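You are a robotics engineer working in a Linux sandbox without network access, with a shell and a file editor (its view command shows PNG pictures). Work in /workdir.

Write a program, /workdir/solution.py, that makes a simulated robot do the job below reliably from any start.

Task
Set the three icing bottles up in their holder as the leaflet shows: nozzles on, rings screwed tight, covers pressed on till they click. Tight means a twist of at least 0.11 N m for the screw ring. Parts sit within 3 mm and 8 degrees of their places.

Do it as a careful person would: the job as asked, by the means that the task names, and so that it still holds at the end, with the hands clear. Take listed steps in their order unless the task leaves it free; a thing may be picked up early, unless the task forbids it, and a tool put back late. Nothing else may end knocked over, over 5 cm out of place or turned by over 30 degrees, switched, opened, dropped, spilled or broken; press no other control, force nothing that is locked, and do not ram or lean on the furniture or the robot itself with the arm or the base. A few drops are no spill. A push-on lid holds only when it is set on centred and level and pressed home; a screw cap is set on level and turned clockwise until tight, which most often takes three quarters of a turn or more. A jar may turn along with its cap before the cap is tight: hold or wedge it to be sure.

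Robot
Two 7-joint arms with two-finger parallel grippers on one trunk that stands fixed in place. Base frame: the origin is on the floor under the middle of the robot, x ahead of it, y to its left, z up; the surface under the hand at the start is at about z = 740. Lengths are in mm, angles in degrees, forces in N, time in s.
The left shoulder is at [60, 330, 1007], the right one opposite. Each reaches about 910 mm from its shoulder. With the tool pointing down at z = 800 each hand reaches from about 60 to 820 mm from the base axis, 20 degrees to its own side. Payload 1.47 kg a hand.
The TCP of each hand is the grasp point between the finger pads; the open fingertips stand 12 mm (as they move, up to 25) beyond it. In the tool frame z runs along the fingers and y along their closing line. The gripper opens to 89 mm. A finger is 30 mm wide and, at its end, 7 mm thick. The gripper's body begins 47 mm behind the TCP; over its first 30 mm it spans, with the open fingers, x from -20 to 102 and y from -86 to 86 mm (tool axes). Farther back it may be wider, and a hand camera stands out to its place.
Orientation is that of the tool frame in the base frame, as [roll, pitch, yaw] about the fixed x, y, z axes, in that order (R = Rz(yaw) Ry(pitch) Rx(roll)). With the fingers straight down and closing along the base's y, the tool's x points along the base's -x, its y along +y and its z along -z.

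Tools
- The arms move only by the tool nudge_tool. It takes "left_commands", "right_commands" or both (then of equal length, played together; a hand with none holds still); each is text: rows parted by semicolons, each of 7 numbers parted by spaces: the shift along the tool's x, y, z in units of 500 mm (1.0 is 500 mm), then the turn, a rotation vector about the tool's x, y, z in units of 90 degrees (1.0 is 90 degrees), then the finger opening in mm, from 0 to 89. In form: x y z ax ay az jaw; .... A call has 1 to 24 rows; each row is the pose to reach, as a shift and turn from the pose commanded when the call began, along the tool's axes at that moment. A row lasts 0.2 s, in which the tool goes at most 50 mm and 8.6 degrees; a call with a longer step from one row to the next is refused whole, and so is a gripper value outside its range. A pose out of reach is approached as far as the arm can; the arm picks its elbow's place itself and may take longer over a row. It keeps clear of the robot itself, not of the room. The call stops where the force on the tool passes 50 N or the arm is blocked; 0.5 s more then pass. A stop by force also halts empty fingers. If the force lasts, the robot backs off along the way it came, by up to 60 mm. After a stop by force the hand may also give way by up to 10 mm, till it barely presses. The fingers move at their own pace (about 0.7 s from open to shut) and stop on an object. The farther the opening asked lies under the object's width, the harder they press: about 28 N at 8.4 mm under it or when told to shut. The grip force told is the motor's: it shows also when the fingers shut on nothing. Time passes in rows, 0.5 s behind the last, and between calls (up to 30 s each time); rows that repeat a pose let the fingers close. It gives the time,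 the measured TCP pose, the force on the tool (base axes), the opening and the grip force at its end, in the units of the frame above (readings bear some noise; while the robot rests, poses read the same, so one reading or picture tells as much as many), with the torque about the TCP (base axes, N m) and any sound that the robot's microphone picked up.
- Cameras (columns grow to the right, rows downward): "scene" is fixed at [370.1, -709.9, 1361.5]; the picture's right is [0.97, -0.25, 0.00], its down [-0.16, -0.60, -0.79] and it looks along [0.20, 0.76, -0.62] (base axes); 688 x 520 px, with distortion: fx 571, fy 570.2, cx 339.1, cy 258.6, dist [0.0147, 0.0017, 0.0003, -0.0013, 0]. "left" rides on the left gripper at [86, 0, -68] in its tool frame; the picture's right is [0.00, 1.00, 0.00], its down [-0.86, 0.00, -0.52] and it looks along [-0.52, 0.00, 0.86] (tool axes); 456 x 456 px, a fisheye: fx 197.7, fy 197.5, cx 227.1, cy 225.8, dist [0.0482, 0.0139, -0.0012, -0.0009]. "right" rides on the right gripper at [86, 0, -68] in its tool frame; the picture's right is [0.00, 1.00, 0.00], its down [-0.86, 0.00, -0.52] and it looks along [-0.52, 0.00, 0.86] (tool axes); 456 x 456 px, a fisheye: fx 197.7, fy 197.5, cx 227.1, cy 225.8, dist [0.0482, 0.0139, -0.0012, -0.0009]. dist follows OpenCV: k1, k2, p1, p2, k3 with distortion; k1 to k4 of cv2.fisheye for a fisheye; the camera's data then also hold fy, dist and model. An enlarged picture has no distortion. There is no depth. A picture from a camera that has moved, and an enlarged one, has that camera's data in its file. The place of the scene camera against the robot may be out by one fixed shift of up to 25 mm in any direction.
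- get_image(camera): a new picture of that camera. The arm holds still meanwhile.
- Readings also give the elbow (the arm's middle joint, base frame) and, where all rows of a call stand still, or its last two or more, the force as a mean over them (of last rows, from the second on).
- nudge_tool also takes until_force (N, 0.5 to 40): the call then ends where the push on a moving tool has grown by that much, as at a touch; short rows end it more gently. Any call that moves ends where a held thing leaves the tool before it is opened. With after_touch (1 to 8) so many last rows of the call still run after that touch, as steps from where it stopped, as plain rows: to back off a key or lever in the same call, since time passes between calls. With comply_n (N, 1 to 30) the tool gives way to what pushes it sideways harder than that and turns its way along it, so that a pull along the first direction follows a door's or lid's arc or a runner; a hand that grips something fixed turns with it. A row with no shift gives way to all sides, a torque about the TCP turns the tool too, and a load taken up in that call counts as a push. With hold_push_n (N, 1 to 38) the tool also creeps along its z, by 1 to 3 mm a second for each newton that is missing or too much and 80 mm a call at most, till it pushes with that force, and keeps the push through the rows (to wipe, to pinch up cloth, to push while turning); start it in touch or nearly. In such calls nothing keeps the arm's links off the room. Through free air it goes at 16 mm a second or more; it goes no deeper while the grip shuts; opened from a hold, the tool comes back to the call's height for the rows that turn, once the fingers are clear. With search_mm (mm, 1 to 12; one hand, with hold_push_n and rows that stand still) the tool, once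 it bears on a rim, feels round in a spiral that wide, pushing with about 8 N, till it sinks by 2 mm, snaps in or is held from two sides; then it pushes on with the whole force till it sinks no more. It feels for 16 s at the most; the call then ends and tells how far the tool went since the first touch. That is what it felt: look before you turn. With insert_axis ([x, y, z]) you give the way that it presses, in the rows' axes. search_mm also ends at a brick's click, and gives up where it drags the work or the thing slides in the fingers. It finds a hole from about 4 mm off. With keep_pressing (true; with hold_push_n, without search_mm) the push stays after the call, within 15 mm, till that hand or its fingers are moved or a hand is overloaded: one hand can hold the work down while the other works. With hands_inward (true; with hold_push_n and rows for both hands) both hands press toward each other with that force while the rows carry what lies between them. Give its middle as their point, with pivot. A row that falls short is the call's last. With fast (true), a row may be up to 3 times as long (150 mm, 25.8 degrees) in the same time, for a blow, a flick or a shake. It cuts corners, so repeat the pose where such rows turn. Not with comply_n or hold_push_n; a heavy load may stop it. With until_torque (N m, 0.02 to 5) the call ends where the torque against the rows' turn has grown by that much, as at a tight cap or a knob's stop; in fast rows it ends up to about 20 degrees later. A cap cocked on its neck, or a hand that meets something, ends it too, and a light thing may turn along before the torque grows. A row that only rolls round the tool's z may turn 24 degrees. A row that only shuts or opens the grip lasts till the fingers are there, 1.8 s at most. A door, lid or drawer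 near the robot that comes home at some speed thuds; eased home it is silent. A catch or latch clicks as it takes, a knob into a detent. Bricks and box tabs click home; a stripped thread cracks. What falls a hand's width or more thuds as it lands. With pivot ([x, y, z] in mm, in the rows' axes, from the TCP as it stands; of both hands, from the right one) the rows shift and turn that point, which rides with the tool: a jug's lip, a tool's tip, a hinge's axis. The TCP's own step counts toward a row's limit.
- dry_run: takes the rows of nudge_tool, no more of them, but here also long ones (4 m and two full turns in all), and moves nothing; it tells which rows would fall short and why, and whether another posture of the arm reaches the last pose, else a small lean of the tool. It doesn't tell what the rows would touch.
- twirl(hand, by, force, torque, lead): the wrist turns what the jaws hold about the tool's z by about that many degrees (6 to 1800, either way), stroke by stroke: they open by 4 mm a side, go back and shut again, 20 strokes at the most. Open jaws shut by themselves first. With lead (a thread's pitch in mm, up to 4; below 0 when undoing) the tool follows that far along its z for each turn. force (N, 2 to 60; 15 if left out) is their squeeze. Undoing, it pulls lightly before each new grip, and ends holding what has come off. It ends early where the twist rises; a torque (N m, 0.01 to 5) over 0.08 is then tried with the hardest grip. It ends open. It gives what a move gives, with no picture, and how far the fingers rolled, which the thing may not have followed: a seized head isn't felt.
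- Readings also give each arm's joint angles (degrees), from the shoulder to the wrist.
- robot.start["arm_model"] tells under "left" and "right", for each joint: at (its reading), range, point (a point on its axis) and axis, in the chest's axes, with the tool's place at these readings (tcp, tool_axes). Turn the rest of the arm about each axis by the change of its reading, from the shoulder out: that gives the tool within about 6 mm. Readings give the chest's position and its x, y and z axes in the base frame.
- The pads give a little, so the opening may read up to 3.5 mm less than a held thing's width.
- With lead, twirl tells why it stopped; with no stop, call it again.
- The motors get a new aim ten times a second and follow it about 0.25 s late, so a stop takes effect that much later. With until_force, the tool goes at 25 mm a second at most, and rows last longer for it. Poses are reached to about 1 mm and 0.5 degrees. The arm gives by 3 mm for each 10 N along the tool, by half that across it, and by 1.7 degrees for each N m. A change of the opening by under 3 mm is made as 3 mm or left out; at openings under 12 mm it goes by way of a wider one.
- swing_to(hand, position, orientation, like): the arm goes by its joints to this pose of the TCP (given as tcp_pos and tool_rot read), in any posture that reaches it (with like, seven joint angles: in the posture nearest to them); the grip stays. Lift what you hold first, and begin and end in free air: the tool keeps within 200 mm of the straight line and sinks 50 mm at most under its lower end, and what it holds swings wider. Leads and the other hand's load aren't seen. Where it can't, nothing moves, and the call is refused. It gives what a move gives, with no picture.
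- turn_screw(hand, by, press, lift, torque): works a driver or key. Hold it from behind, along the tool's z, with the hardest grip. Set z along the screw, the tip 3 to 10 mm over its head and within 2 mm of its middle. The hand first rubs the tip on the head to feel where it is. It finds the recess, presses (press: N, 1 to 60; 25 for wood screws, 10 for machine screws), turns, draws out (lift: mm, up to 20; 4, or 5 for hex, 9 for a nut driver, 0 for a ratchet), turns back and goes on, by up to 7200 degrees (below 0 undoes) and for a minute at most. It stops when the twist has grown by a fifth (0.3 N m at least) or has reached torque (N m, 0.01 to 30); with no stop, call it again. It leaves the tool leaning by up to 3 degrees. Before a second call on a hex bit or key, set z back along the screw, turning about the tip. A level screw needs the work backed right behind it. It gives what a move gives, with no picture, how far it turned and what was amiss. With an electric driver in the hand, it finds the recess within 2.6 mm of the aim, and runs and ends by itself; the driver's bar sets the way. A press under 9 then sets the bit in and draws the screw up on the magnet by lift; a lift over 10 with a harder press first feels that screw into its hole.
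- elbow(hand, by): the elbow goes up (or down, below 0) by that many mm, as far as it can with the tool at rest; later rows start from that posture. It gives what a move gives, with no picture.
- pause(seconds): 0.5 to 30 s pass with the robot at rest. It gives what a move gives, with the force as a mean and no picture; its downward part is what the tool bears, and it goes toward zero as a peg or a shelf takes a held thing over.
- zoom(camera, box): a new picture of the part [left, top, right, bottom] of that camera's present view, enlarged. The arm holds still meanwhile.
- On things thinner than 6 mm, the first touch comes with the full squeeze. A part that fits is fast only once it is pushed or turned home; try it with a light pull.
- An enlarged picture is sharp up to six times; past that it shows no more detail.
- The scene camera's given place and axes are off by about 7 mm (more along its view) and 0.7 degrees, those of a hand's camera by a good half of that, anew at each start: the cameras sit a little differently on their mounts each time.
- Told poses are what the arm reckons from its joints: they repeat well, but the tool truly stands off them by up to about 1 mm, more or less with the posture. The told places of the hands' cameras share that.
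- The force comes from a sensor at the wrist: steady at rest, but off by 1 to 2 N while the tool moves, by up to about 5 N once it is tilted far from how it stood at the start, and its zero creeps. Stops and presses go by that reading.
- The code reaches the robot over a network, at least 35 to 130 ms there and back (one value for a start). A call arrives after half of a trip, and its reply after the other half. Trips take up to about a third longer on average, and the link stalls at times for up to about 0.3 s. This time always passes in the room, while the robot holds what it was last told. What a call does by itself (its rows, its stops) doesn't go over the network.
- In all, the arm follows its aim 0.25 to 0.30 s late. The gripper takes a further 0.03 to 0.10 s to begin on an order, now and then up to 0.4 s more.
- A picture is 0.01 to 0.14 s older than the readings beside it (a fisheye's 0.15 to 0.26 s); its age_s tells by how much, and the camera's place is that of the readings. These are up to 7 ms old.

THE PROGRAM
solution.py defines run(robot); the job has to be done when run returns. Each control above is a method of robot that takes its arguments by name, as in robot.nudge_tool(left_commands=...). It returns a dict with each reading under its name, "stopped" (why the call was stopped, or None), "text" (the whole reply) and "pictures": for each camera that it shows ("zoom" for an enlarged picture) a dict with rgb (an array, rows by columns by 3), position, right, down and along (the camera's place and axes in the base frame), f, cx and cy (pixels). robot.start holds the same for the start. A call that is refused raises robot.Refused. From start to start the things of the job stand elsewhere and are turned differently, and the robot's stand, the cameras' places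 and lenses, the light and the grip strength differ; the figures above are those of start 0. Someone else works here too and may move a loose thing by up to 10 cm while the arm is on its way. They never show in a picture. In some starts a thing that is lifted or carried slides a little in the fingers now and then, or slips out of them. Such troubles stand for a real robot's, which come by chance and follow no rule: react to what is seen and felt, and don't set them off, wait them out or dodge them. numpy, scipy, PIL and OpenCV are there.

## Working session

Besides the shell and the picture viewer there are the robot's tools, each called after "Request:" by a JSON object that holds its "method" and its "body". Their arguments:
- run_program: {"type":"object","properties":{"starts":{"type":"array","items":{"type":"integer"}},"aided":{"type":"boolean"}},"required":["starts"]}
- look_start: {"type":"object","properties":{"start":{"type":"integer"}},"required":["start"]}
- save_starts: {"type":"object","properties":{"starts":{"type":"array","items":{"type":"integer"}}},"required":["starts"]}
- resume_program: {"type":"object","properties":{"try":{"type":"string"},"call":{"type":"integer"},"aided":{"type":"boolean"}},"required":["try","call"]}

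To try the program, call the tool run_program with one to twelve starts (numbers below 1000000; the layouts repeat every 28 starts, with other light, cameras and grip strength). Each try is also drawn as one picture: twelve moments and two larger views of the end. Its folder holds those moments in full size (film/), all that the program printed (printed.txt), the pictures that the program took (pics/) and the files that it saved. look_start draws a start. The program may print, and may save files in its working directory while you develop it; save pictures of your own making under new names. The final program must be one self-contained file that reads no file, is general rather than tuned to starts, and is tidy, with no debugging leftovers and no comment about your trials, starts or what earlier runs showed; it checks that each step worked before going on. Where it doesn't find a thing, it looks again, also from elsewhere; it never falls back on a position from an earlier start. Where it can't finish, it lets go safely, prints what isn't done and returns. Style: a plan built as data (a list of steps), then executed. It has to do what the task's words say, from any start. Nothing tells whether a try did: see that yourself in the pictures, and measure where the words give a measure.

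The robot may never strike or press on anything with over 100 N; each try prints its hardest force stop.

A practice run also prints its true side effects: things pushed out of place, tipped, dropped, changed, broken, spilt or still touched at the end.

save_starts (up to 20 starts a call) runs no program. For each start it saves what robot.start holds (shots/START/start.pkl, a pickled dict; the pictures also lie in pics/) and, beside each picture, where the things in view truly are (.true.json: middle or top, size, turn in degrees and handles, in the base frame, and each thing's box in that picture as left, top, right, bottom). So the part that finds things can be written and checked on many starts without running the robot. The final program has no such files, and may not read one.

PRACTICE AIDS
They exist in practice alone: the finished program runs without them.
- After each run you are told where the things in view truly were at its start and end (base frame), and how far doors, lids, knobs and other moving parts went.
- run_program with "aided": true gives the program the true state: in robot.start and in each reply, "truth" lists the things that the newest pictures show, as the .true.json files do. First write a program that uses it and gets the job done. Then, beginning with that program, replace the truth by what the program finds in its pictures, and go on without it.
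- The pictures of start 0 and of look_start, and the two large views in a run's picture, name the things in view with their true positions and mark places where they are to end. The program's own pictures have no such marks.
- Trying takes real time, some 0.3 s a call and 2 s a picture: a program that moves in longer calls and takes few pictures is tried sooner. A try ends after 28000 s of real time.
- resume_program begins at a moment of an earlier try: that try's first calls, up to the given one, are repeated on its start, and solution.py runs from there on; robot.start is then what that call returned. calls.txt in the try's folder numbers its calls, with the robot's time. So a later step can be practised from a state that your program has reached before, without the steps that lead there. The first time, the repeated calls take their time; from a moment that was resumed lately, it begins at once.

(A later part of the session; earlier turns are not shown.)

```bash
cd /workdir && cat src/c_vision.py
```

```text
# ---------------------------------------------------------------- pictures

HUES = {"red": (0, 16), "blue": (220, 25), "green": (120, 35), "gold": (42, 16)}


def camera_pose(picture):
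    return pose_of(picture["position"], np.column_stack([picture[k] for k in ("right", "down", "along")]))


class View:
    """An enlarged picture, with its edges and colours worked out."""

    def __init__(self, picture, correction, aim, gripper):
        self.told, self.correction = camera_pose(picture), correction
        self.focal, self.centre = picture["f"], np.array([picture["cx"], picture["cy"]])
        self.pixel = local(self.told, aim)[2] / self.focal
        self.rgb = picture["rgb"]
        mask = np.ones(self.rgb.shape[:2], np.uint8)
        for solid in gripper:
            cv2.fillConvexPoly(mask, cv2.convexHull(self.project(solid.reshape(-1, 3)).astype(np.int32)), 0)
        margin = 2 * int(1.5 * self.focal / 110) + 1
        self.clear = cv2.erode(mask, np.ones((margin, margin), np.uint8)).astype(np.float32)
        self.edges = self.find_edges()
        self.soft_edges = cv2.GaussianBlur(self.edges, (0, 0), max(1.0, 0.8 / self.pixel))

    def find_edges(self):
        """Thin edges as vectors of at most unit length, at twice the angle of their normal."""
        blur = np.clip(0.25 / self.pixel, 0.9, 1.6)
        image = cv2.GaussianBlur(np.sqrt(self.rgb.astype(np.float32) + 8), (0, 0), blur)
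        dx, dy = (cv2.Sobel(image, -1, *order, scale=blur / 8) for order in ((1, 0), (0, 1)))
        xx, yy, xy = (dx * dx).sum(2), (dy * dy).sum(2), (dx * dy).sum(2)
        floor = 0.02 + 4 * np.median(xx + yy)
        strongest = cv2.dilate(xx + yy, np.ones((2 * round(blur) + 3,) * 2, np.uint8))
        return np.dstack([xx - yy, 2 * xy]) / (strongest + floor)[..., None]

    @cached_property
    def tints(self):
        """For each tint, how much each pixel looks like it."""
        rgb = cv2.GaussianBlur(self.rgb.astype(np.float32), (0, 0), 0.8)
        pale = rgb[(rgb.min(2) > 0.65 * rgb.max(2)) & (rgb.min(2) > 50)]
        hue, saturation, value = cv2.split(cv2.cvtColor(
            rgb / (np.median(pale, 0) if len(pale) else np.float32(150)), cv2.COLOR_RGB2HSV))
        vivid = np.clip((saturation - 0.15) / 0.2, 0, 1) * (value > 0.1)
        tints = {name: vivid * (np.abs((hue - mean + 180) % 360 - 180) < spread)
                 for name, (mean, spread) in HUES.items()}
        grey = self.rgb.max(2)
        shade = 1 - grey / (cv2.medianBlur(grey, min(2 * int(30 / self.pixel) + 1, 151)) + 1.0)
        tints["black"] = (1 - vivid) * np.clip((0.42 - value) / 0.15, 0, 1)
        tints["silver"] = (1 - vivid) * np.clip((value - 0.2) / 0.15, 0, 1) * np.clip((shade - 0.04) / 0.1, 0, 1)
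        return {name: tint.astype(np.float32) for name, tint in tints.items()}

    @property
    def camera(self):
        return self.told @ self.correction

    @property
    def eye(self):
        return self.camera[:3, 3]

    def project(self, points):
        rays = local(self.camera, points)
        return rays[..., :2] / np.maximum(rays[..., 2:], 1) * self.focal + self.centre

    def sample(self, image, points):
        """The image's values where a list or a table of points shows; 0 outside the picture."""
        pixels = self.project(points).astype(np.float32)
        values = cv2.remap(image, pixels.reshape(len(points), -1, 2), None, cv2.INTER_LINEAR)
        return values.reshape(points.shape[:-1] + image.shape[2:])

    def shows(self, point):
        return self.sample(self.clear, np.array([point]))[0] > 0.5


def hidden(shape, pose, points, eye):
    """Which of the points the shape hides from the eye."""
    points, eye = local(pose, points), local(pose, eye)
    rays = unit(eye - points)
    nearest = ((shape.middle - points) * rays).sum(1)
    passing = (length(points + nearest[:, None] * rays - shape.middle) < shape.size) & (nearest > -shape.size)
    first = np.maximum(nearest[passing] - shape.size, 0.8)
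    depths = first[:, None] + np.arange(0, 2 * shape.size, max(1.2, shape.size / 30))
    passing[passing] = shape.contains(points[passing, None] + depths[..., None] * rays[passing, None]).any(1)
    return passing


@dataclass
class Outline:
    """The edges that a shape shows in a view: points, the way across the edge, the edge vector
    expected in the picture and the length that each point stands for."""

    points: np.ndarray
    across: np.ndarray
    expected: np.ndarray
    weights: np.ndarray


def outline(shape, pose, view, others=()):
    eye = view.eye
    points, steps = shape.edges(local(pose, eye))
    points, steps = place(pose, points), steps @ pose[:3, :3].T
    seen = (view.sample(view.clear, points) > 0.99) & (points[:, 2] > TABLE - 2)
    for solid, where in [(shape, pose)] + [(other.shape, other.pose) for other in others]:
        if seen.any():
            seen[seen] = ~hidden(solid, where, points[seen], eye)
    points, steps = points[seen], steps[seen]
    across = np.cross(unit(eye - points), steps)
    du, dv = unit(view.project(points + 0.1 * steps) - view.project(points)).T
    return Outline(points, unit(across), np.column_stack([dv * dv - du * du, -2 * du * dv]), length(across))


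def match(line, view, reach):
    """How far across the outline the nearest fitting edge lies at each point, and how clear it is."""
    offsets = np.linspace(-1.5, 1.5, 2 * int(2.5 * reach / view.pixel) + 5) * reach
    probes = line.points[:, None] + offsets[:, None] * line.across[:, None]
    response = (view.sample(view.edges, probes) * line.expected[:, None]).sum(2)
    before, here, after = response[:, :-2], response[:, 1:-1], response[:, 2:]
    peaks = np.where((here > before) & (here >= after), np.maximum(here, 0), 0)
    best = np.arange(len(peaks)), (peaks * np.exp(-(offsets[1:-1] / reach) ** 2)).argmax(1)
    bend = np.maximum(2 * here[best] - before[best] - after[best], 1e-6)
    fine = np.clip((after[best] - before[best]) / (2 * bend), -0.5, 0.5)
    return offsets[1:-1][best[1]] + fine * (offsets[1] - offsets[0]), peaks[best]


def agreement(line, view, shifts):
    """For each of a table of shifts, how much of the shifted outline lies on edges."""
    keep = slice(None, None, 1 + len(line.points) // 90)
    edges = view.sample(view.soft_edges, shifts.reshape(-1, 1, 3) + line.points[keep])
    score = np.einsum("snk,nk->s", edges, (line.expected * line.weights[:, None])[keep])
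    return keep.step * score.reshape(shifts.shape[:2])


def match_whole(line, view, reach):
    """Like match, but the outline is shifted as one piece."""
    ray = unit(line.points.mean(0) - view.eye)
    sideways = unit(np.cross(ray, view.camera[:3, 1]))
    shifts = shift_table(reach, 1, sideways, np.cross(ray, sideways))
    score = agreement(line, view, shifts) / (line.weights.sum() + 30)
    return line.across @ shifts.reshape(-1, 3)[score.argmax()], np.full(len(line.points), max(0, score.max()))


def support(shape, pose, views, others=()):
    """The share of the shape's outline that the pictures bear out."""
    found, total = 0.0, 30.0
    for view in views:
        line = outline(shape, pose, view, others)
        if len(line.points):
            reach = 0.3 + 0.8 * view.pixel
            offsets, clearness = match(line, view, reach)
            found += line.weights @ (clearness * np.exp(-(offsets / reach) ** 2 / 2))
            total += line.weights.sum()
    return found / total


def tint_share(part, pose, views, others=()):
    """The share of the part's coloured surface that has its tint in the pictures."""
    found, total = 0.0, 1.0
    for view in views:
        points = place(pose, part.shape.painted(local(pose, view.eye)))
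        weights = view.sample(view.clear, points)
        for other in others:
            weights *= ~hidden(other.shape, other.pose, points, view.eye)
        found += weights @ view.sample(view.tints[part.tint], points)
        total += weights.sum()
    return found / total


def scan(shape, poses, shifts, views, others=(), slack=0):
    """Tries each pose at each of a table of shifts; gives the best score and pose. With slack, each
    view may be off by so many cells of that table."""
    best = (-1.0, poses[0])
    for pose in poses:
        found, total = np.zeros(shifts.shape[:2]), 30.0
        for view in views:
            line = outline(shape, pose, view, others)
            if len(line.points):
                found += ndimage.maximum_filter(agreement(line, view, shifts), 2 * slack + 1)
                total += line.weights.sum()
        found = ndimage.uniform_filter(found, slack | 1) / total
        if found.max() > best[0]:
            best = (found.max(), shifted(pose, shifts.reshape(-1, 3)[found.argmax()]))
    return best


def shift_table(radius, step, first=(1, 0, 0), second=(0, 1, 0)):
    ticks = step * np.arange(-round(radius / step), round(radius / step) + 1)
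    return ticks[:, None, None] * np.array(first, float) + ticks[None, :, None] * np.array(second, float)


def freedom(shift, spin, axes=np.eye(3)):
    """How a fit may move a thing: the spreads of its shift and turn along three axes."""
    return np.kron(np.eye(2), axes) * (*shift, *np.radians(spin))


ON_TABLE = freedom((8, 8, 0), (0, 0, 10))
CAMERA_PLAY = freedom((3, 3, 3), (0.3, 0.3, 0.3))


def fit(parts, freedoms, views, reaches, others=(), corrections=()):
    """Moves the parts, and the given camera corrections with them, till their outlines lie on the
    edges of the pictures. reaches tells how far each round looks for an edge."""
    moved = np.zeros((len(parts) + len(corrections), 6))
    for index, correction in enumerate(corrections, len(parts)):
        spin = Rotation.from_matrix(correction[:3, :3]).as_rotvec()
        moved[index] = np.linalg.solve(CAMERA_PLAY, (*correction[:3, 3], *spin))
    for reach in reaches:
        normal, pull = np.eye(moved.size), -moved.ravel()
        for (index, part), view in product(enumerate(parts), views):
            line = outline(part.shape, part.pose, view, [p for p in (*parts, *others) if p is not part])
            if not len(line.points):
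                continue
            span = reach + view.pixel
            offsets, clearness = (match_whole if reach > 3 else match)(line, view, span)
            weights = line.weights / 6 * clearness ** 2 / (1 + (offsets / (0.4 * span)) ** 2) / (0.3 * span) ** 2
            slopes = np.zeros((len(offsets), *moved.shape))
            slopes[:, index] = np.hstack([line.across, np.cross(line.points - part.middle, line.across)]) @ freedoms[index]
            for slot, correction in enumerate(corrections, len(parts)):
                if correction is view.correction:
                    across, rays = line.across @ view.camera[:3, :3], local(view.camera, line.points)
                    slopes[:, slot] = -np.hstack([across, np.cross(rays, across)]) @ CAMERA_PLAY
            slopes = slopes.reshape(len(offsets), -1)
            normal += slopes.T @ (slopes * weights[:, None])
            pull = pull + slopes.T @ (weights * offsets)
        steps = np.linalg.solve(normal, pull).reshape(-1, 6)
        moved += steps
        for part, play, step in zip(parts, freedoms, steps):
            twist = play @ step
            part.pose = shifted(turned(part.pose, np.degrees(twist[3:]), part.middle), twist[:3])
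        for correction, step in zip(corrections, steps[len(parts):]):
            twist = CAMERA_PLAY @ step
            correction[:] = correction @ shifted(turn(*np.degrees(twist[3:])), twist[:3])


# ---------------------------------------------------------------- finding things on the table

CELL = 4.0


def table_grid(height):
    xs, ys = (np.arange(low, high, CELL) for low, high in AREA.T)
    return np.stack(np.meshgrid(xs, ys, [height], indexing="ij"), -1)[:, :, 0]


def table_map(views, tint, height):
    """The mean over the views of a tint, laid onto a level plane."""
    grid = table_grid(height)
    clear = [view.sample(view.clear, grid) for view in views]
    return sum(c * view.sample(view.tints[tint], grid) for c, view in zip(clear, views)) / (sum(clear) + 0.3)


def spots(chart, height, count, size=8.0):
    """The places where a table map stands out most from its surroundings."""
    blobs = ndimage.gaussian_filter(chart, size / CELL) - ndimage.gaussian_filter(chart, 3 * size / CELL)
    peaks = (blobs == ndimage.maximum_filter(blobs, 7)) & (blobs > 0.01)
    return table_grid(height)[peaks][np.argsort(-blobs[peaks])[:count]]


def find_holder(holder, views, others=(), slack=0):
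    """Looks for three colour tags in a row; gives the best score and pose."""
    height = TABLE + 2 * Holder.half[2]
    charts = {colour: ndimage.gaussian_filter(table_map(views, colour, height), 1.2)
              for colour in COLOURS}
    guesses = []
    for spot, heading in product(spots(charts["blue"], height, 10, 5.0), range(0, 360, 3)):
        pose = pose_of(spot) @ turn(z=heading) @ pose_of(-Holder.holes["blue"] - Holder.tag)
        cells = {c: (place(pose, Holder.holes[c] + Holder.tag)[:2] - AREA[0]) / CELL for c in COLOURS}
        guesses.append((min(ndimage.map_coordinates(charts[c], cells[c][:, None], order=1)[0] for c in COLOURS),
                        pose))
    guesses.sort(key=lambda guess: -guess[0])
    return max((scan(holder.shape, [turned(pose, (0, 0, a), pose[:3, 3]) for a in (-1, 1)], shift_table(16, 2),
                     views, others, slack) for _, pose in guesses[:6]), key=lambda found: found[0])


def sightings(part, views, others, rests, slack=0):
    """Places where a loose part may lie, each as (score, pose)."""
    found = []
    chart = table_map(views, part.tint, TABLE + 12)
    for spot, rest in product(spots(chart, TABLE + 12, 10 if part.tint == "silver" else 7), rests):
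        near = [view for view in views if view.shows(spot)]
        around = [other for other in others if length(other.middle - spot) < other.shape.size + 90]
        headings = range(0, 360, 15) if rest[0] % 180 else [0]
        poses = [resting_pose(part.shape, rest, spot, heading) for heading in headings]
        score, pose = scan(part.shape, poses, shift_table(22 if part.kind == "bottle" else 14, 2), near, around, slack)
        trial = Part(part.kind, part.colour, part.tint, pose)
        if not slack:
            fit([trial], [ON_TABLE], near, (2, 1, 0.5), around)
            score = support(part.shape, trial.pose, near, around)
        found.append((score * min(1, tint_share(part, trial.pose, near, around) / 0.5), trial.pose))
    return found



def find_all(parts, views, fixed, rests_of, least, slack=0):
    """Gives the loose parts their likeliest poses, no two in one place; returns those found."""
    found = []
    for group in ([p for p in parts if p.kind == "bottle"], [p for p in parts if p.kind != "bottle"]):
        others = fixed + found
        offers = [(score, pose, part) for part in group
                  for score, pose in sightings(part, views, others, rests_of(part), slack)]
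        for score, pose, part in sorted(offers, key=lambda offer: -offer[0]):
            middle = place(pose, part.shape.middle)
            if score > least and part not in found and all(
                    other.shape.distance(local(other.pose, middle)) > 5 for other in fixed + found):
                part.pose = pose
                found.append(part)
    return found
```

```bash
cd /workdir && cat src/d_arm.py src/d_plan.py src/e_rig.py
```

```text
# ---------------------------------------------------------------- arms

class Arm:
    """Kinematics of one arm, for many postures at once."""

    def __init__(self, hand, start):
        model = start["arm_model"][hand]
        chest = pose_of(start["chest position"], np.array(start["chest axes"]).T)
        self.side = 1 if hand == "left" else -1
        self.zero, self.range = np.array(model["at"]), np.array(model["range"])
        self.points = place(chest, model["point"])
        self.axes = unit(np.array(model["axis"]) @ chest[:3, :3].T)
        self.tool = chest @ pose_of(model["tcp"], np.array(model["tool_axes"]).T)
        self.shoulder = self.points[0]
        self.span = length(self.points[3] - self.shoulder) + length(self.points[5] - self.points[3])

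    def forward(self, joints):
        """Tool poses, joint points and joint axes."""
        chain = np.tile(np.eye(4), (len(joints), 1, 1))
        points, axes = [], []
        for point, axis, angle in zip(self.points, self.axes, (joints - self.zero).T):
            points.append(chain[:, :3, :3] @ point + chain[:, :3, 3])
            axes.append(chain[:, :3, :3] @ axis)
            link = np.tile(np.eye(4), (len(joints), 1, 1))
            link[:, :3, :3] = Rotation.from_rotvec(np.outer(angle, axis), degrees=True).as_matrix()
            link[:, :3, 3] = point - link[:, :3, :3] @ point
            chain = chain @ link
        return chain @ self.tool, np.stack(points, 1), np.stack(axes, 1)

    def inverse(self, poses, joints=None, rounds=30):
        """Postures with the elbow up for these tool poses, and whether each gets there."""
        poses = np.asarray(poses)
        if joints is None:
            wrist = poses[:, :3, 3] - 247 * poses[:, :3, 2] - self.shoulder
            joints = np.tile([0.0, 0, 0, 110, 0, 70, 0], (len(poses), 1))
            joints[:, 0] = -self.side * heading_of(wrist.T)
            tools = self.forward(joints)[0]
            twist = np.swapaxes(tools[:, :3, :3], 1, 2) @ poses[:, :3, :3]
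            joints[:, 6] = -self.side * heading_of([twist[:, 0, 0] + twist[:, 1, 1],
                                                    twist[:, 1, 0] - twist[:, 0, 1]])
        joints = np.array(joints, float)
        for left in range(rounds, -1, -1):
            tools, points, axes = self.forward(joints)
            spin = Rotation.from_matrix(poses[:, :3, :3] @ np.swapaxes(tools[:, :3, :3], 1, 2))
            error = np.hstack([poses[:, :3, 3] - tools[:, :3, 3], 200 * spin.as_rotvec()])
            if not left:
                break
            moves = np.concatenate([np.cross(axes, tools[:, None, :3, 3] - points), 200 * axes], 2)
            wish = np.zeros_like(joints)
            wish[:, 2] = -0.3 * np.radians(joints[:, 2]) * (left > rounds / 3)
            rest = error - np.einsum("nj,njk->nk", wish, moves)
            gram = np.swapaxes(moves, 1, 2) @ moves + 60 * np.eye(6)
            step = wish + (moves @ np.linalg.solve(gram, rest[..., None]))[..., 0]
            joints += np.degrees(step / np.maximum(1, np.abs(step).max(1) / 0.35)[:, None])
            joints[:, :6] = np.clip(joints[:, :6], self.range[:6, 0] + 4, self.range[:6, 1] - 4)
        joints[:, 6] = (joints[:, 6] + 180) % 360 - 180
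        return joints, (length(error) < 1.5) & (np.abs(joints[:, 6]) < self.range[6, 1] - 3)


# ---------------------------------------------------------------- choosing grips and ways

@dataclass(frozen=True)
class Hold:
    """Where a part is gripped: its width there, and the heights on it that the fingertips reach
    when they come from its top (foot) or from its base (head)."""

    width: float
    foot: float
    head: float = 0.0

    @property
    def opening(self):
        return self.width + 14

    def grip(self, lean, beyond=None):
        """The tool's pose in the part's frame. beyond is how far the pads reach past its axis."""
        if beyond is None:
            beyond = np.interp(90 - abs(90 - abs(lean)), (0, 15, 30, 45, 60, 90), (15, 20, 23, 21, 19, 15))
        tool, side = tool_pose((0, 0, 0), 0, lean), (1 if lean >= 0 else -1)
        corners = place(tool, [(x, 0, fingertip(self.width)) for x in (-15, 15)])
        height = self.foot - corners[:, 2].min() if abs(lean) < 115 else self.head - corners[:, 2].max()
        return shifted(tool, (side * (beyond - (side * corners[:, 0]).max()), 0, height))


HOLDS = {"bottle": Hold(44, 44, 50), "ring": Hold(38, 4, 18), "cover": Hold(33.4, 4, 28),
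         **{kind: Hold(21.5, 4, 20) for kind in NOZZLE_OF.values()}}
COLLAR = Hold(27.3, 19.8)
SPINS = np.array([turn(z=angle) for angle in range(0, 360, 15)])
LINK_RADIUS = 55.0


@dataclass
class Stance:
    """A pose of the tool that an arm can take, with its posture and a cost."""

    hand: str
    pose: np.ndarray
    joints: np.ndarray
    cost: float


def park_pose(arm):
    return tool_pose((arm.shoulder[0] + 210, arm.shoulder[1] + 210 * arm.side, 1010), 45 * arm.side)


def from_above(poses):
    """Those tool poses that can take a thing off a table or put it there."""
    return poses[(poses[:, 2, 2] < -0.64) & (np.abs(poses[:, 2, 1]) < 0.3) & (poses[:, 2, 0] > -0.45)]


class Planner:
    """Rates poses of the hands among the things on the table."""

    def __init__(self, arms, things):
        self.arms, self.things = arms, things
        self.bounds = np.array([[np.inf, np.inf], [-np.inf, -np.inf]])

    def standing(self, without=None):
        return [thing for thing in self.things if thing.pose is not None and thing is not without]

    def note_bounds(self):
        """Widens the stretch of table that is known to bear nothing but the things of the job."""
        for thing in self.standing():
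            points = place(thing.pose, thing.shape.edges(np.array([1.0, 0, 1e3]))[0])[:, :2]
            self.bounds = np.array([np.minimum(self.bounds[0], points.min(0)),
                                    np.maximum(self.bounds[1], points.max(0))])

    def ceiling(self, without=None):
        """The height above which the way is free."""
        tops = [place(t.pose, 2 * t.shape.middle)[2] for t in self.standing(without)]
        return max([TABLE + 102, *tops]) + 12

    def gaps(self, hand, points, without):
        """How near each row of points comes to each thing, to the surroundings and to the other arm.
        Beyond the bounds, things are taken to rise as steeply as a leaning leaflet."""
        gaps = [thing.shape.distance(local(thing.pose, points)) for thing in self.standing(without)]
        x, y, z = np.moveaxis(points, -1, 0)
        beyond = np.maximum(x - self.bounds[1, 0], np.minimum(np.maximum(y - self.bounds[1, 1],
                                                                          self.bounds[0, 1] - y), x - 330))
        gaps.append(0.87 * (22 + 0.58 * (z - TABLE) - beyond))
        other = self.arms[HANDS[hand == "left"]]
        ends = other.shoulder[:2], park_pose(other)[:2, 3]
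        share = np.clip((points[..., :2] - ends[0]) @ unit(ends[1] - ends[0]), 0, length(ends[1] - ends[0]))
        gaps.append(length(points[..., :2] - ends[0] - share[..., None] * unit(ends[1] - ends[0])) - 130)
        gaps.append(length(points[..., :2] - self.arms[hand].shoulder[:2]) - 85)
        return np.array([gap.min(-1) for gap in gaps])

    def links(self, hand, joints):
        """Middles of balls that cover the wrist and the forearm."""
        tools, points, _ = self.arms[hand].forward(joints)
        wrist = [tools[:, :3, 3] - depth * tools[:, :3, 2] for depth in (185, 247)]
        forearm = [points[:, 5] + share * (points[:, 3] - points[:, 5]) for share in (0, 0.15, 0.3)]
        return np.stack(wrist + forearm, 1)

    def lifts(self, hand, poses, joints, hang, without):
        """How far each pose must rise for the arm, and what hangs below the TCP, to be above all."""
        corners = np.vstack(hand_solids(OPEN) + hand_solids(20)).reshape(-1, 3)
        lowest = np.minimum((poses[:, 2, :3] @ corners.T).min(1), -hang) + poses[:, 2, 3]
        lowest = np.minimum(lowest, self.links(hand, joints)[..., 2].min(1) - LINK_RADIUS)
        return np.maximum(self.ceiling(without) - lowest, 0)

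    def rate(self, hand, poses, opening, hang=0.0, without=None):
        """The cost of each pose (infinite where it can't be had) and the posture for it."""
        arm, costs, joints = self.arms[hand], np.full(len(poses), np.inf), np.zeros((len(poses), 7))
        cloud, tips = hand_points(opening)
        points = np.einsum("nij,pj->npi", poses[:, :3, :3], cloud) + poses[:, None, :3, 3]
        gaps = np.vstack([self.gaps(hand, points, without), points[:, ~tips, 2].min(1) - TABLE - 8])
        free = np.flatnonzero((gaps.min(0) > 2) & (points[:, tips, 2].min(1) > TABLE + 2.4))
        if not len(free):
            return costs, joints
        poses = poses[free]
        joints[free], reached = arm.inverse(poses)
        links = self.links(hand, joints[free])
        link_gaps = np.vstack([self.gaps(hand, links, without), links[..., 2].min(1) - TABLE]) - LINK_RADIUS
        raised = poses.copy()
        raised[:, 2, 3] += self.lifts(hand, poses, joints[free], hang, without)
        upper, reached_above = arm.inverse(raised, joints[free], 14)
        stretch = np.max([length(arm.forward(q)[1][:, 5] - arm.shoulder) for q in (joints[free], upper)], 0)
        cost = (8 * np.exp(-gaps[:, free] / 7).sum(0) + 8 * np.exp(-np.maximum(link_gaps, 0) / 20).sum(0)
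                + 8 * np.exp((stretch - arm.span) / 18) + (joints[free, 6] / 130) ** 4 + (joints[free, 4] / 110) ** 4
                + (np.minimum(joints[free, 5] - 20, 0) / 45) ** 2 + (np.maximum(joints[free, 5] - 110, 0) / 30) ** 2
                + (np.maximum(joints[free, 3] - 145, 0) / 20) ** 2)
        sound = (reached & reached_above & (link_gaps.min(0) > 5) & (stretch < arm.span - 5)
                 & (np.abs(joints[free, 6]) < 162) & (np.abs(upper - joints[free]).max(1) < 70))
        costs[free[sound]] = cost[sound]
        return costs, joints

    def best(self, hand, poses, opening, hang=0.0, without=None, extra=0.0):
        """The cheapest of the poses; its cost is infinite if none will do."""
        if not len(poses):
            return Stance(hand, None, None, np.inf)
        costs, joints = self.rate(hand, poses, opening, hang, without)
        index = (costs + extra).argmin()
        return Stance(hand, poses[index], joints[index], (costs + extra)[index])

    def putting(self, hand, part, grip, goal):
        """How to put the gripped part at the goal; grip is the tool's pose in the part's frame."""
        poses = goal @ SPINS @ grip
        if goal[2, 3] < TABLE + 1 or tilt_of(goal) > 10:
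            poses = from_above(poses)
        hang = max(poses[0, 2, 3] - min(goal[2, 3], TABLE if tilt_of(goal) > 10 else np.inf), 0) if len(poses) else 0
        return self.best(hand, poses, HOLDS[part.kind].opening, hang, part)

    def transfer(self, part, goal):
        """The best way to take the part such that the same grip puts it at the goal."""
        hold, lying = HOLDS[part.kind], 20 < tilt_of(part.pose) < 160 or 20 < tilt_of(goal) < 160
        best = Stance(None, None, None, np.inf)
        for lean in range(-168, 181, 12):
            reaches = (15, 12, 9, 6) if lying else (None,)
            sets = [from_above(part.pose @ SPINS @ hold.grip(lean, beyond)) for beyond in reaches]
            poses = np.vstack(sets)
            if not len(poses) or (goal @ SPINS @ hold.grip(lean))[:, 2, 2].min() > 0.25:
                continue
            shallow = np.repeat([(15 - (beyond or 15)) ** 2 / 20 for beyond in reaches], [len(s) for s in sets])
            awkward = shallow + 8 * (1 + poses[:, 2, 2]) + 1.5 * np.abs(poses[:, 2, 0]) + 8 * np.abs(poses[:, 2, 1])
            for hand in HANDS:
                taking = self.best(hand, poses, hold.opening, poses[0, 2, 3] - TABLE, extra=awkward)
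                if taking.cost < best.cost:
                    taking.cost += self.putting(hand, part, np.linalg.inv(part.pose) @ taking.pose, goal).cost
                    best = min(best, taking, key=lambda stance: stance.cost)
        return best

    def free_spots(self, part, count):
        """Places in easy reach of both arms where there is most room on the table."""
        grid = table_grid(TABLE + 10)[::3, ::3].reshape(-1, 3)
        grid = grid[(grid[:, :2] > self.bounds[0] + 30).all(1) & (grid[:, :2] < self.bounds[1] - 30).all(1)]
        room = np.min([thing.shape.distance(local(thing.pose, grid)) for thing in self.standing(part)], 0)
        worth = np.minimum(room, part.shape.size + 55) - 0.12 * length(grid[:, :2] - (470, 0))
        worth[room < part.shape.size + 10] = -np.inf
        for _ in range(count):
            if np.isfinite(worth.max()):
                spot = grid[worth.argmax()]
                worth[length(grid - spot) < 90] = -np.inf
                yield spot

    def stopovers(self, part, spot, rests):
        for rest in rests:
            for heading in range(0, 360, 45) if rest[0] % 180 else [0]:
                yield resting_pose(part.shape, rest, spot, heading)

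    def carry(self, part, goal):
        """How to take the part and where to put it next: the goal, or else a place on the table
        from which the goal is in easy reach."""
        direct = self.transfer(part, goal)
        best, origin = (direct.cost, direct, goal), part.pose
        rests = [rest for rest in part.shape.rests if rest[0] <= tilt_of(origin) + 20 and rest[0] < 180]
        for spot in self.free_spots(part, 3):
            if best[0] < 30:
                break
            for stopover in self.stopovers(part, spot, rests):
                first = self.transfer(part, stopover)
                if first.cost + 10 < best[0]:
                    part.pose = stopover
                    total = first.cost + self.transfer(part, goal).cost
                    part.pose = origin
                    best = min(best, (total, first, stopover), key=lambda way: way[0])
        if not np.isfinite(best[0]):
            raise Trouble(f"no arm can bring the {part} to its place")
        return best[1:]

    def sweep(self, ring, hold):
        """The widest turn that a hand can give the ring: the stance it begins in, and its angle."""
        best, headings = (0, None), np.arange(360, -360, -10)
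        upright = pose_of(ring.pose[:3, 3])
        for lean, hand in product((0, 15, 25, 35, 45), HANDS):
            poses = np.array([upright @ turn(z=heading) @ hold.grip(lean) for heading in headings[:36]])
            costs, joints = self.rate(hand, poses, hold.opening, without=ring)
            for first in np.flatnonzero(np.isfinite(costs)):
                last = first
                while (last - first < 35 and np.isfinite(costs[(last + 1) % 36])
                       and np.abs(joints[(last + 1) % 36] - joints[last % 36]).max() < 25):
                    last += 1
                    arc = np.arange(first, last + 1) % 36
                    worth = min(last - first, 32 if lean == 0 else 10) / (costs[arc].max() + 10)
                    if worth > best[0] and last - first >= 3:
                        best = (worth, Stance(hand, poses[first], joints[first], costs[first]), 10 * (last - first))
        if not best[0]:
            raise Trouble(f"no arm can turn the {ring}")
        return best[1:]


class Rig:
    """The robot's controls, in terms of poses."""

    def __init__(self, robot):
        self.robot = robot
        self.state = dict(robot.start)
        self.reply = robot.start
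        self.arms = {hand: Arm(hand, robot.start) for hand in HANDS}
        self.lenses = {hand: robot.start["pictures"][hand] for hand in HANDS}
        self.mounts = {hand: np.linalg.inv(self.pose(hand)) @ camera_pose(self.lenses[hand])
                       for hand in HANDS}
        self.corrections = {hand: np.eye(4) for hand in HANDS}
        self.jaws = {hand: OPEN for hand in HANDS}

    def call(self, control, **arguments):
        try:
            self.reply = getattr(self.robot, control)(**arguments)
        except self.robot.Refused as refusal:
            raise Trouble(f"{control} was refused: {refusal}") from None
        self.state.update(self.reply)
        return self.reply

    def read(self, hand, name):
        return np.array(self.state[f"{hand}_{name}"], float)

    def pose(self, hand):
        axes = Rotation.from_euler("xyz", self.read(hand, "tool_rot"), degrees=True).as_matrix()
        return pose_of(self.read(hand, "tcp_pos"), axes)

    def play(self, hand, poses, **options):
        """One call through these poses; gives the reason for a stop, if there was one."""
        back = np.linalg.inv(self.pose(hand))
        rows = []
        for pose in poses:
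            step = back @ pose
            spin = Rotation.from_matrix(step[:3, :3]).as_rotvec(degrees=True)
            rows.append(" ".join(f"{v:.5f}" for v in (*step[:3, 3] / 500, *spin / 90, self.jaws[hand])))
        return self.call("nudge_tool", **{f"{hand}_commands": ";".join(rows)}, **options)["stopped"]

    def move(self, hand, goal, stride=40.0, **options):
        """A straight move; gives the reason for a stop, if there was one."""
        while True:
            start = self.pose(hand)
            shift, spin = goal[:3, 3] - start[:3, 3], rotvec_between(start, goal)
            count = int(max(length(shift) / stride, length(spin) / 8)) + 1
            shares = np.arange(1, min(count, 24) + 1) / count
            stopped = self.play(hand, [shifted(turned(start, spin * s, start[:3, 3]), shift * s)
                                       for s in shares], **options)
            if stopped or count <= 24 or length(self.pose(hand)[:3, 3] - start[:3, 3]) < 1:
                return stopped

    def grip(self, hand, opening):
        """Opens or shuts the fingers; gives their width."""
        self.jaws[hand] = float(np.clip(opening, 0, OPEN))
        self.play(hand, [self.pose(hand)])
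        return float(self.read(hand, "grip_width"))

    def swing(self, hand, goal, joints=None):
        """Goes through free air to a pose, with the elbow up."""
        if joints is None:
            joints = self.arms[hand].inverse([goal])[0][0]
        angles = Rotation.from_matrix(goal[:3, :3]).as_euler("xyz", degrees=True)
        self.call("swing_to", hand=hand, position=goal[:3, 3].tolist(), orientation=angles.tolist(),
                  like=joints.tolist())

    def look(self, hand, point, radius):
        """An enlarged picture of what lies within the radius around a point."""
        lens, camera = self.lenses[hand], self.pose(hand) @ self.mounts[hand]
        ray = local(camera, point)
        middle = np.arctan2(length(ray[:2]), ray[2])
        middle *= 1 + sum(k * middle ** (2 * i + 2) for i, k in enumerate(lens["dist"]))
        centre = lens["f"] * middle * unit(ray[:2]) + (lens["cx"], lens["cy"])
        size = len(lens["rgb"])
        half = np.clip(lens["f"] * np.arctan(radius / length(ray)), size / 12, size / 4)
        centre = np.clip(centre, half, size - half)
        box = [int(v) for v in (*centre - half, *centre + half)]
        picture = self.call("zoom", camera=hand, box=box)["pictures"]["zoom"]
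        gripper = [place(self.pose(hand), solid) for solid in hand_solids(self.read(hand, "grip_width"))[:7]]
        return View(picture, self.corrections[hand], point, gripper)
```

```bash
cd /workdir; cat dev/e6.py; cat dev/vt.py; cat /tmp/t2.py; cat /tmp/p1.py
```

```text
OPEN=89.
def camera_pose(p): return pose_of(p['position'],np.column_stack([p['right'],p['down'],p['along']]))
def hand_solids(w): return []
def View(picture,*a): return picture
def run(robot):
    import pickle
    from PIL import Image
    rig=Rig(robot); out=[]; log=open('log.txt','w')
    for hand in HANDS:
        sg=rig.arms[hand].side
        for x,head,lean,aim in ((420,160,0,440),(670,160,0,700),(660,0,10,730),(470,0,0,440)):
            g=tool_pose((x,10+sg*200,1030),sg*head*SGN,lean); q,ok=rig.arms[hand].inverse([g])
            t=rig.state['time']; rig.swing(hand,g)
            print(hand,np.round(q),ok,rig.read(hand,'joint angles'),round(rig.state['time']-t,1),rig.pose(hand)[:3,3],rig.reply['text'][:0],file=log)
            for y in (80,320):
                pic=rig.look(hand,np.array([aim,10+sg*y,750.]),175); out.append(dict(hand=hand,tag='',pic=pic,pose=rig.pose(hand),w=rig.read(hand,'grip_width'),aim=np.array([aim,10+sg*y,750.])))
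            if hand=='left' and x==670: Image.fromarray(rig.look(hand,np.array([900,0,880.]),200)['rgb']).save('leaf.png')
        az=sg*45; g=tool_pose(rig.arms[hand].shoulder*[1,1,0]+[212,sg*212,1000],az); rig.swing(hand,g)
    pickle.dump(dict(views=out,truth=rig.state['truth'],start={k:v for k,v in robot.start.items() if k!='pictures'},lens={h:{k:v for k,v in robot.start['pictures'][h].items() if k!='rgb'} for h in HANDS}),open('survey.pkl','wb'))
SGN=-1
"""offline helpers"""
import sys,pickle,json,glob,time,numpy as np,cv2,types
from PIL import Image
S=types.ModuleType('S'); sys.modules['S']=S
exec(compile(''.join(open(f).read() for f in sorted(glob.glob('/workdir/src/[a-z]_*.py'))),'sol','exec'),S.__dict__)
from S import *
NAMES=[('holder','wooden'),('bottle','red'),('round','red'),('bottle','blue'),('star','blue'),('bottle','green'),('grass','green'),('ring','red'),('cover','red'),('ring','blue'),('cover','blue'),('ring','green'),('cover','green')]
TINT={'round':'silver','star':'gold','grass':'black'}
def true_parts(things):
    th=[t for t in things if any(k in t['name'] for k in ('bottle','nozzle','screw ring'))]; assert len(th)==13,len(th)
    out=[]
    for (k,c),t in zip(NAMES,th):
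        p=Part(k,c,TINT.get(k,c)); ce=np.array(t['centre'])
        if k=='holder': p.pose=pose_of((ce[0],ce[1],740))@turn(z=t['yaw'])
        else:
            T=turn(z=t['yaw'])@turn(y=t['tilt']); p.pose=shifted(T,ce-place(T,p.shape.middle))
            if t['tilt']==0 and ce[2]<793: p.pose[2,3]=740
            if k=='cover' and t['tilt']>80: p.pose=resting_pose(p.shape,p.shape.rests[0],ce,t['yaw'])
        out.append(p)
    return out
def load(f):
    d=pickle.load(open(f,'rb')); corr={h:np.eye(4) for h in HANDS}
    V=[View(v['pic'],corr[v['hand']],v['aim'],[place(v['pose'],s) for s in hand_solids(v['w'])[:7]]) for v in d['views']]
    return d,V,corr
def overlay(view,parts,sc=2,crop=None):
    im=cv2.resize((255*(view.rgb/255.)**.8).astype(np.uint8),None,fx=sc,fy=sc,interpolation=cv2.INTER_CUBIC)
    cs,_=cv2.findContours(cv2.resize((view.clear<.5).astype(np.uint8),None,fx=sc,fy=sc,interpolation=0),cv2.RETR_LIST,cv2.CHAIN_APPROX_NONE); cv2.drawContours(im,cs,-1,(0,255,255),1)
    for p in parts:
        L=outline(p.shape,p.pose,view,[o for o in parts if o is not p])
        for u in view.project(L.points): cv2.circle(im,tuple(int(round(((v+.5)*sc-.5)*16)) for v in u),16,(255,0,255),-1,cv2.LINE_AA,4)
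    return im
def sheet(ims,cols,name='/tmp/m.png'):
    h=max(i.shape[0] for i in ims); w=max(i.shape[1] for i in ims); W=np.zeros((h*((len(ims)+cols-1)//cols),w*cols,3),np.uint8)
    for k,i in enumerate(ims): W[h*(k//cols):h*(k//cols)+i.shape[0],w*(k%cols):w*(k%cols)+i.shape[1]]=i
    Image.fromarray(W).save(name)
def cshow(corr): return ' '.join(f"{h[0]}:{np.round(c[:3,3],1)}{np.round(Rotation.from_matrix(c[:3,:3]).as_rotvec(degrees=True),2)}" for h,c in corr.items())
np.set_printoptions(suppress=True,linewidth=200)
sys_path=__import__('sys').path.insert(0,'/workdir/dev')
from vt import *
for f in sorted(glob.glob('runs/014*/survey.pkl')):
    t=time.time(); d,V,corr=load(f); T=true_parts(d['start']['truth']); P=true_parts(d['start']['truth'])
    for p in P: p.pose=None
    H=P[0]; sc,H.pose=find_holder(H,V,slack=3); t1=time.time()
    F=find_all([p for p in P if p.kind in('bottle','ring')],V,[H],lambda p:p.shape.rests[:1],.15,3)
    e=[round(length(p.middle-T[P.index(p)].middle),1) for p in [H]+F]
    fit([H]+F,[ON_TABLE]*7,V,(14,10,5,2,1),corrections=list(corr.values())); t2=time.time()
    F=find_all(P[1:],V,[H],lambda p:p.shape.rests[:1],.1); t3=time.time()
    fit([H]+F,[ON_TABLE]*13,V,(2,1,.5),corrections=list(corr.values()))
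    E=np.array([(p.middle-q.middle)[:2] for p,q in zip(P,T) if p.pose is not None])
    print(f[5:17],round(sc,2),e,len(F),cshow(corr),'mean',E.mean(0).round(2),'sd',E.std(0).round(2),'max',abs(E).max().round(1),f'{t1-t:.1f} {t2-t1:.1f} {t3-t2:.1f}s')
    o=[]
    for p,q in zip(P[1:],T[1:]):
        L=sightings(p,V,[x for x in [H]+F if x is not p and x.kind in('holder','bottle') and p.kind!='bottle' or x is H],p.shape.rests)
        good=lambda po: length(place(po,p.shape.middle)-q.middle)<4 and po[:3,2]@q.pose[:3,2]>.95
        free=lambda po: all(x.shape.distance(local(x.pose,place(po,p.shape.middle)))>5 for x in T if x is not q)
        o.append(f"{p.kind[:3]}:{max([s for s,po in L if good(po)],default=0):.2f}/{max([s for s,po in L if not good(po) and free(po)],default=0):.2f}/{max([s for s,po in L if not free(po)],default=0):.2f}")
    print('    ',' '.join(o),f'{time.time()-t3:.0f}s')
sys_path=__import__('sys').path.insert(0,'/workdir/dev')
from vt import *
def layout(s):
    th={}
    L=[json.load(open(f))['things'] for f in glob.glob(f'/workdir/shots/{s}/pics/*.true.json')]
    L=[[t for t in l if any(k in t['name'] for k in ('bottle','nozzle','screw ring'))] for l in L]
    return true_parts(max(L,key=len))
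SEAT={'bottle':0,'ring':85,'cover':97,'round':92,'star':92,'grass':92}
def lean(p): return int(round(np.degrees(np.arctan2(p[2,0],-p[2,2]))))
def sim(s,P):
    st=pickle.load(open(f'shots/{s}/start.pkl','rb')); pl=Planner({h:Arm(h,st) for h in HANDS},P); pl.note_bounds(); o=[]; t=time.time()
    for kinds in (('bottle',),('round','star','grass'),('ring',),('cover',)):
        for p in P:
            if p.kind not in kinds: continue
            goal=pose_of(place(P[0].pose,Holder.holes[p.colour]+(0,0,SEAT[p.kind])))
            for leg in range(3):
                try: tk,to=pl.carry(p,goal)
                except Trouble as e: o.append(f'FAIL {p}'); break
                put=pl.putting(tk.hand,p,np.linalg.inv(p.pose)@tk.pose,to)
                o.append(f"{p.kind[0]}{tk.hand[0].upper()}{lean(tk.pose)}"+(f">{lean(put.pose)}/{put.joints[5]:.0f}" if p.kind=='cover' else '')+f":{tk.cost:.0f}"+('' if to is goal else '*')); p.pose=to
                if to is goal: break
            p.pose=goal
            if p.kind=='ring':
                try: stn,a=pl.sweep(p,HOLDS['ring']); o.append(f'[{stn.hand[0].upper()}{lean(stn.pose)},{a}]')
                except Trouble: o.append('FAILSWEEP')
                p.pose=shifted(goal,(0,0,-7.5))
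    print(s,' '.join(o),f'{time.time()-t:.0f}s',flush=True)
if __name__=='__main__':
  for s in map(int,sys.argv[1:]):
    try: P=layout(s)
    except AssertionError: print(s,'skip'); continue
    sim(s,P)
```

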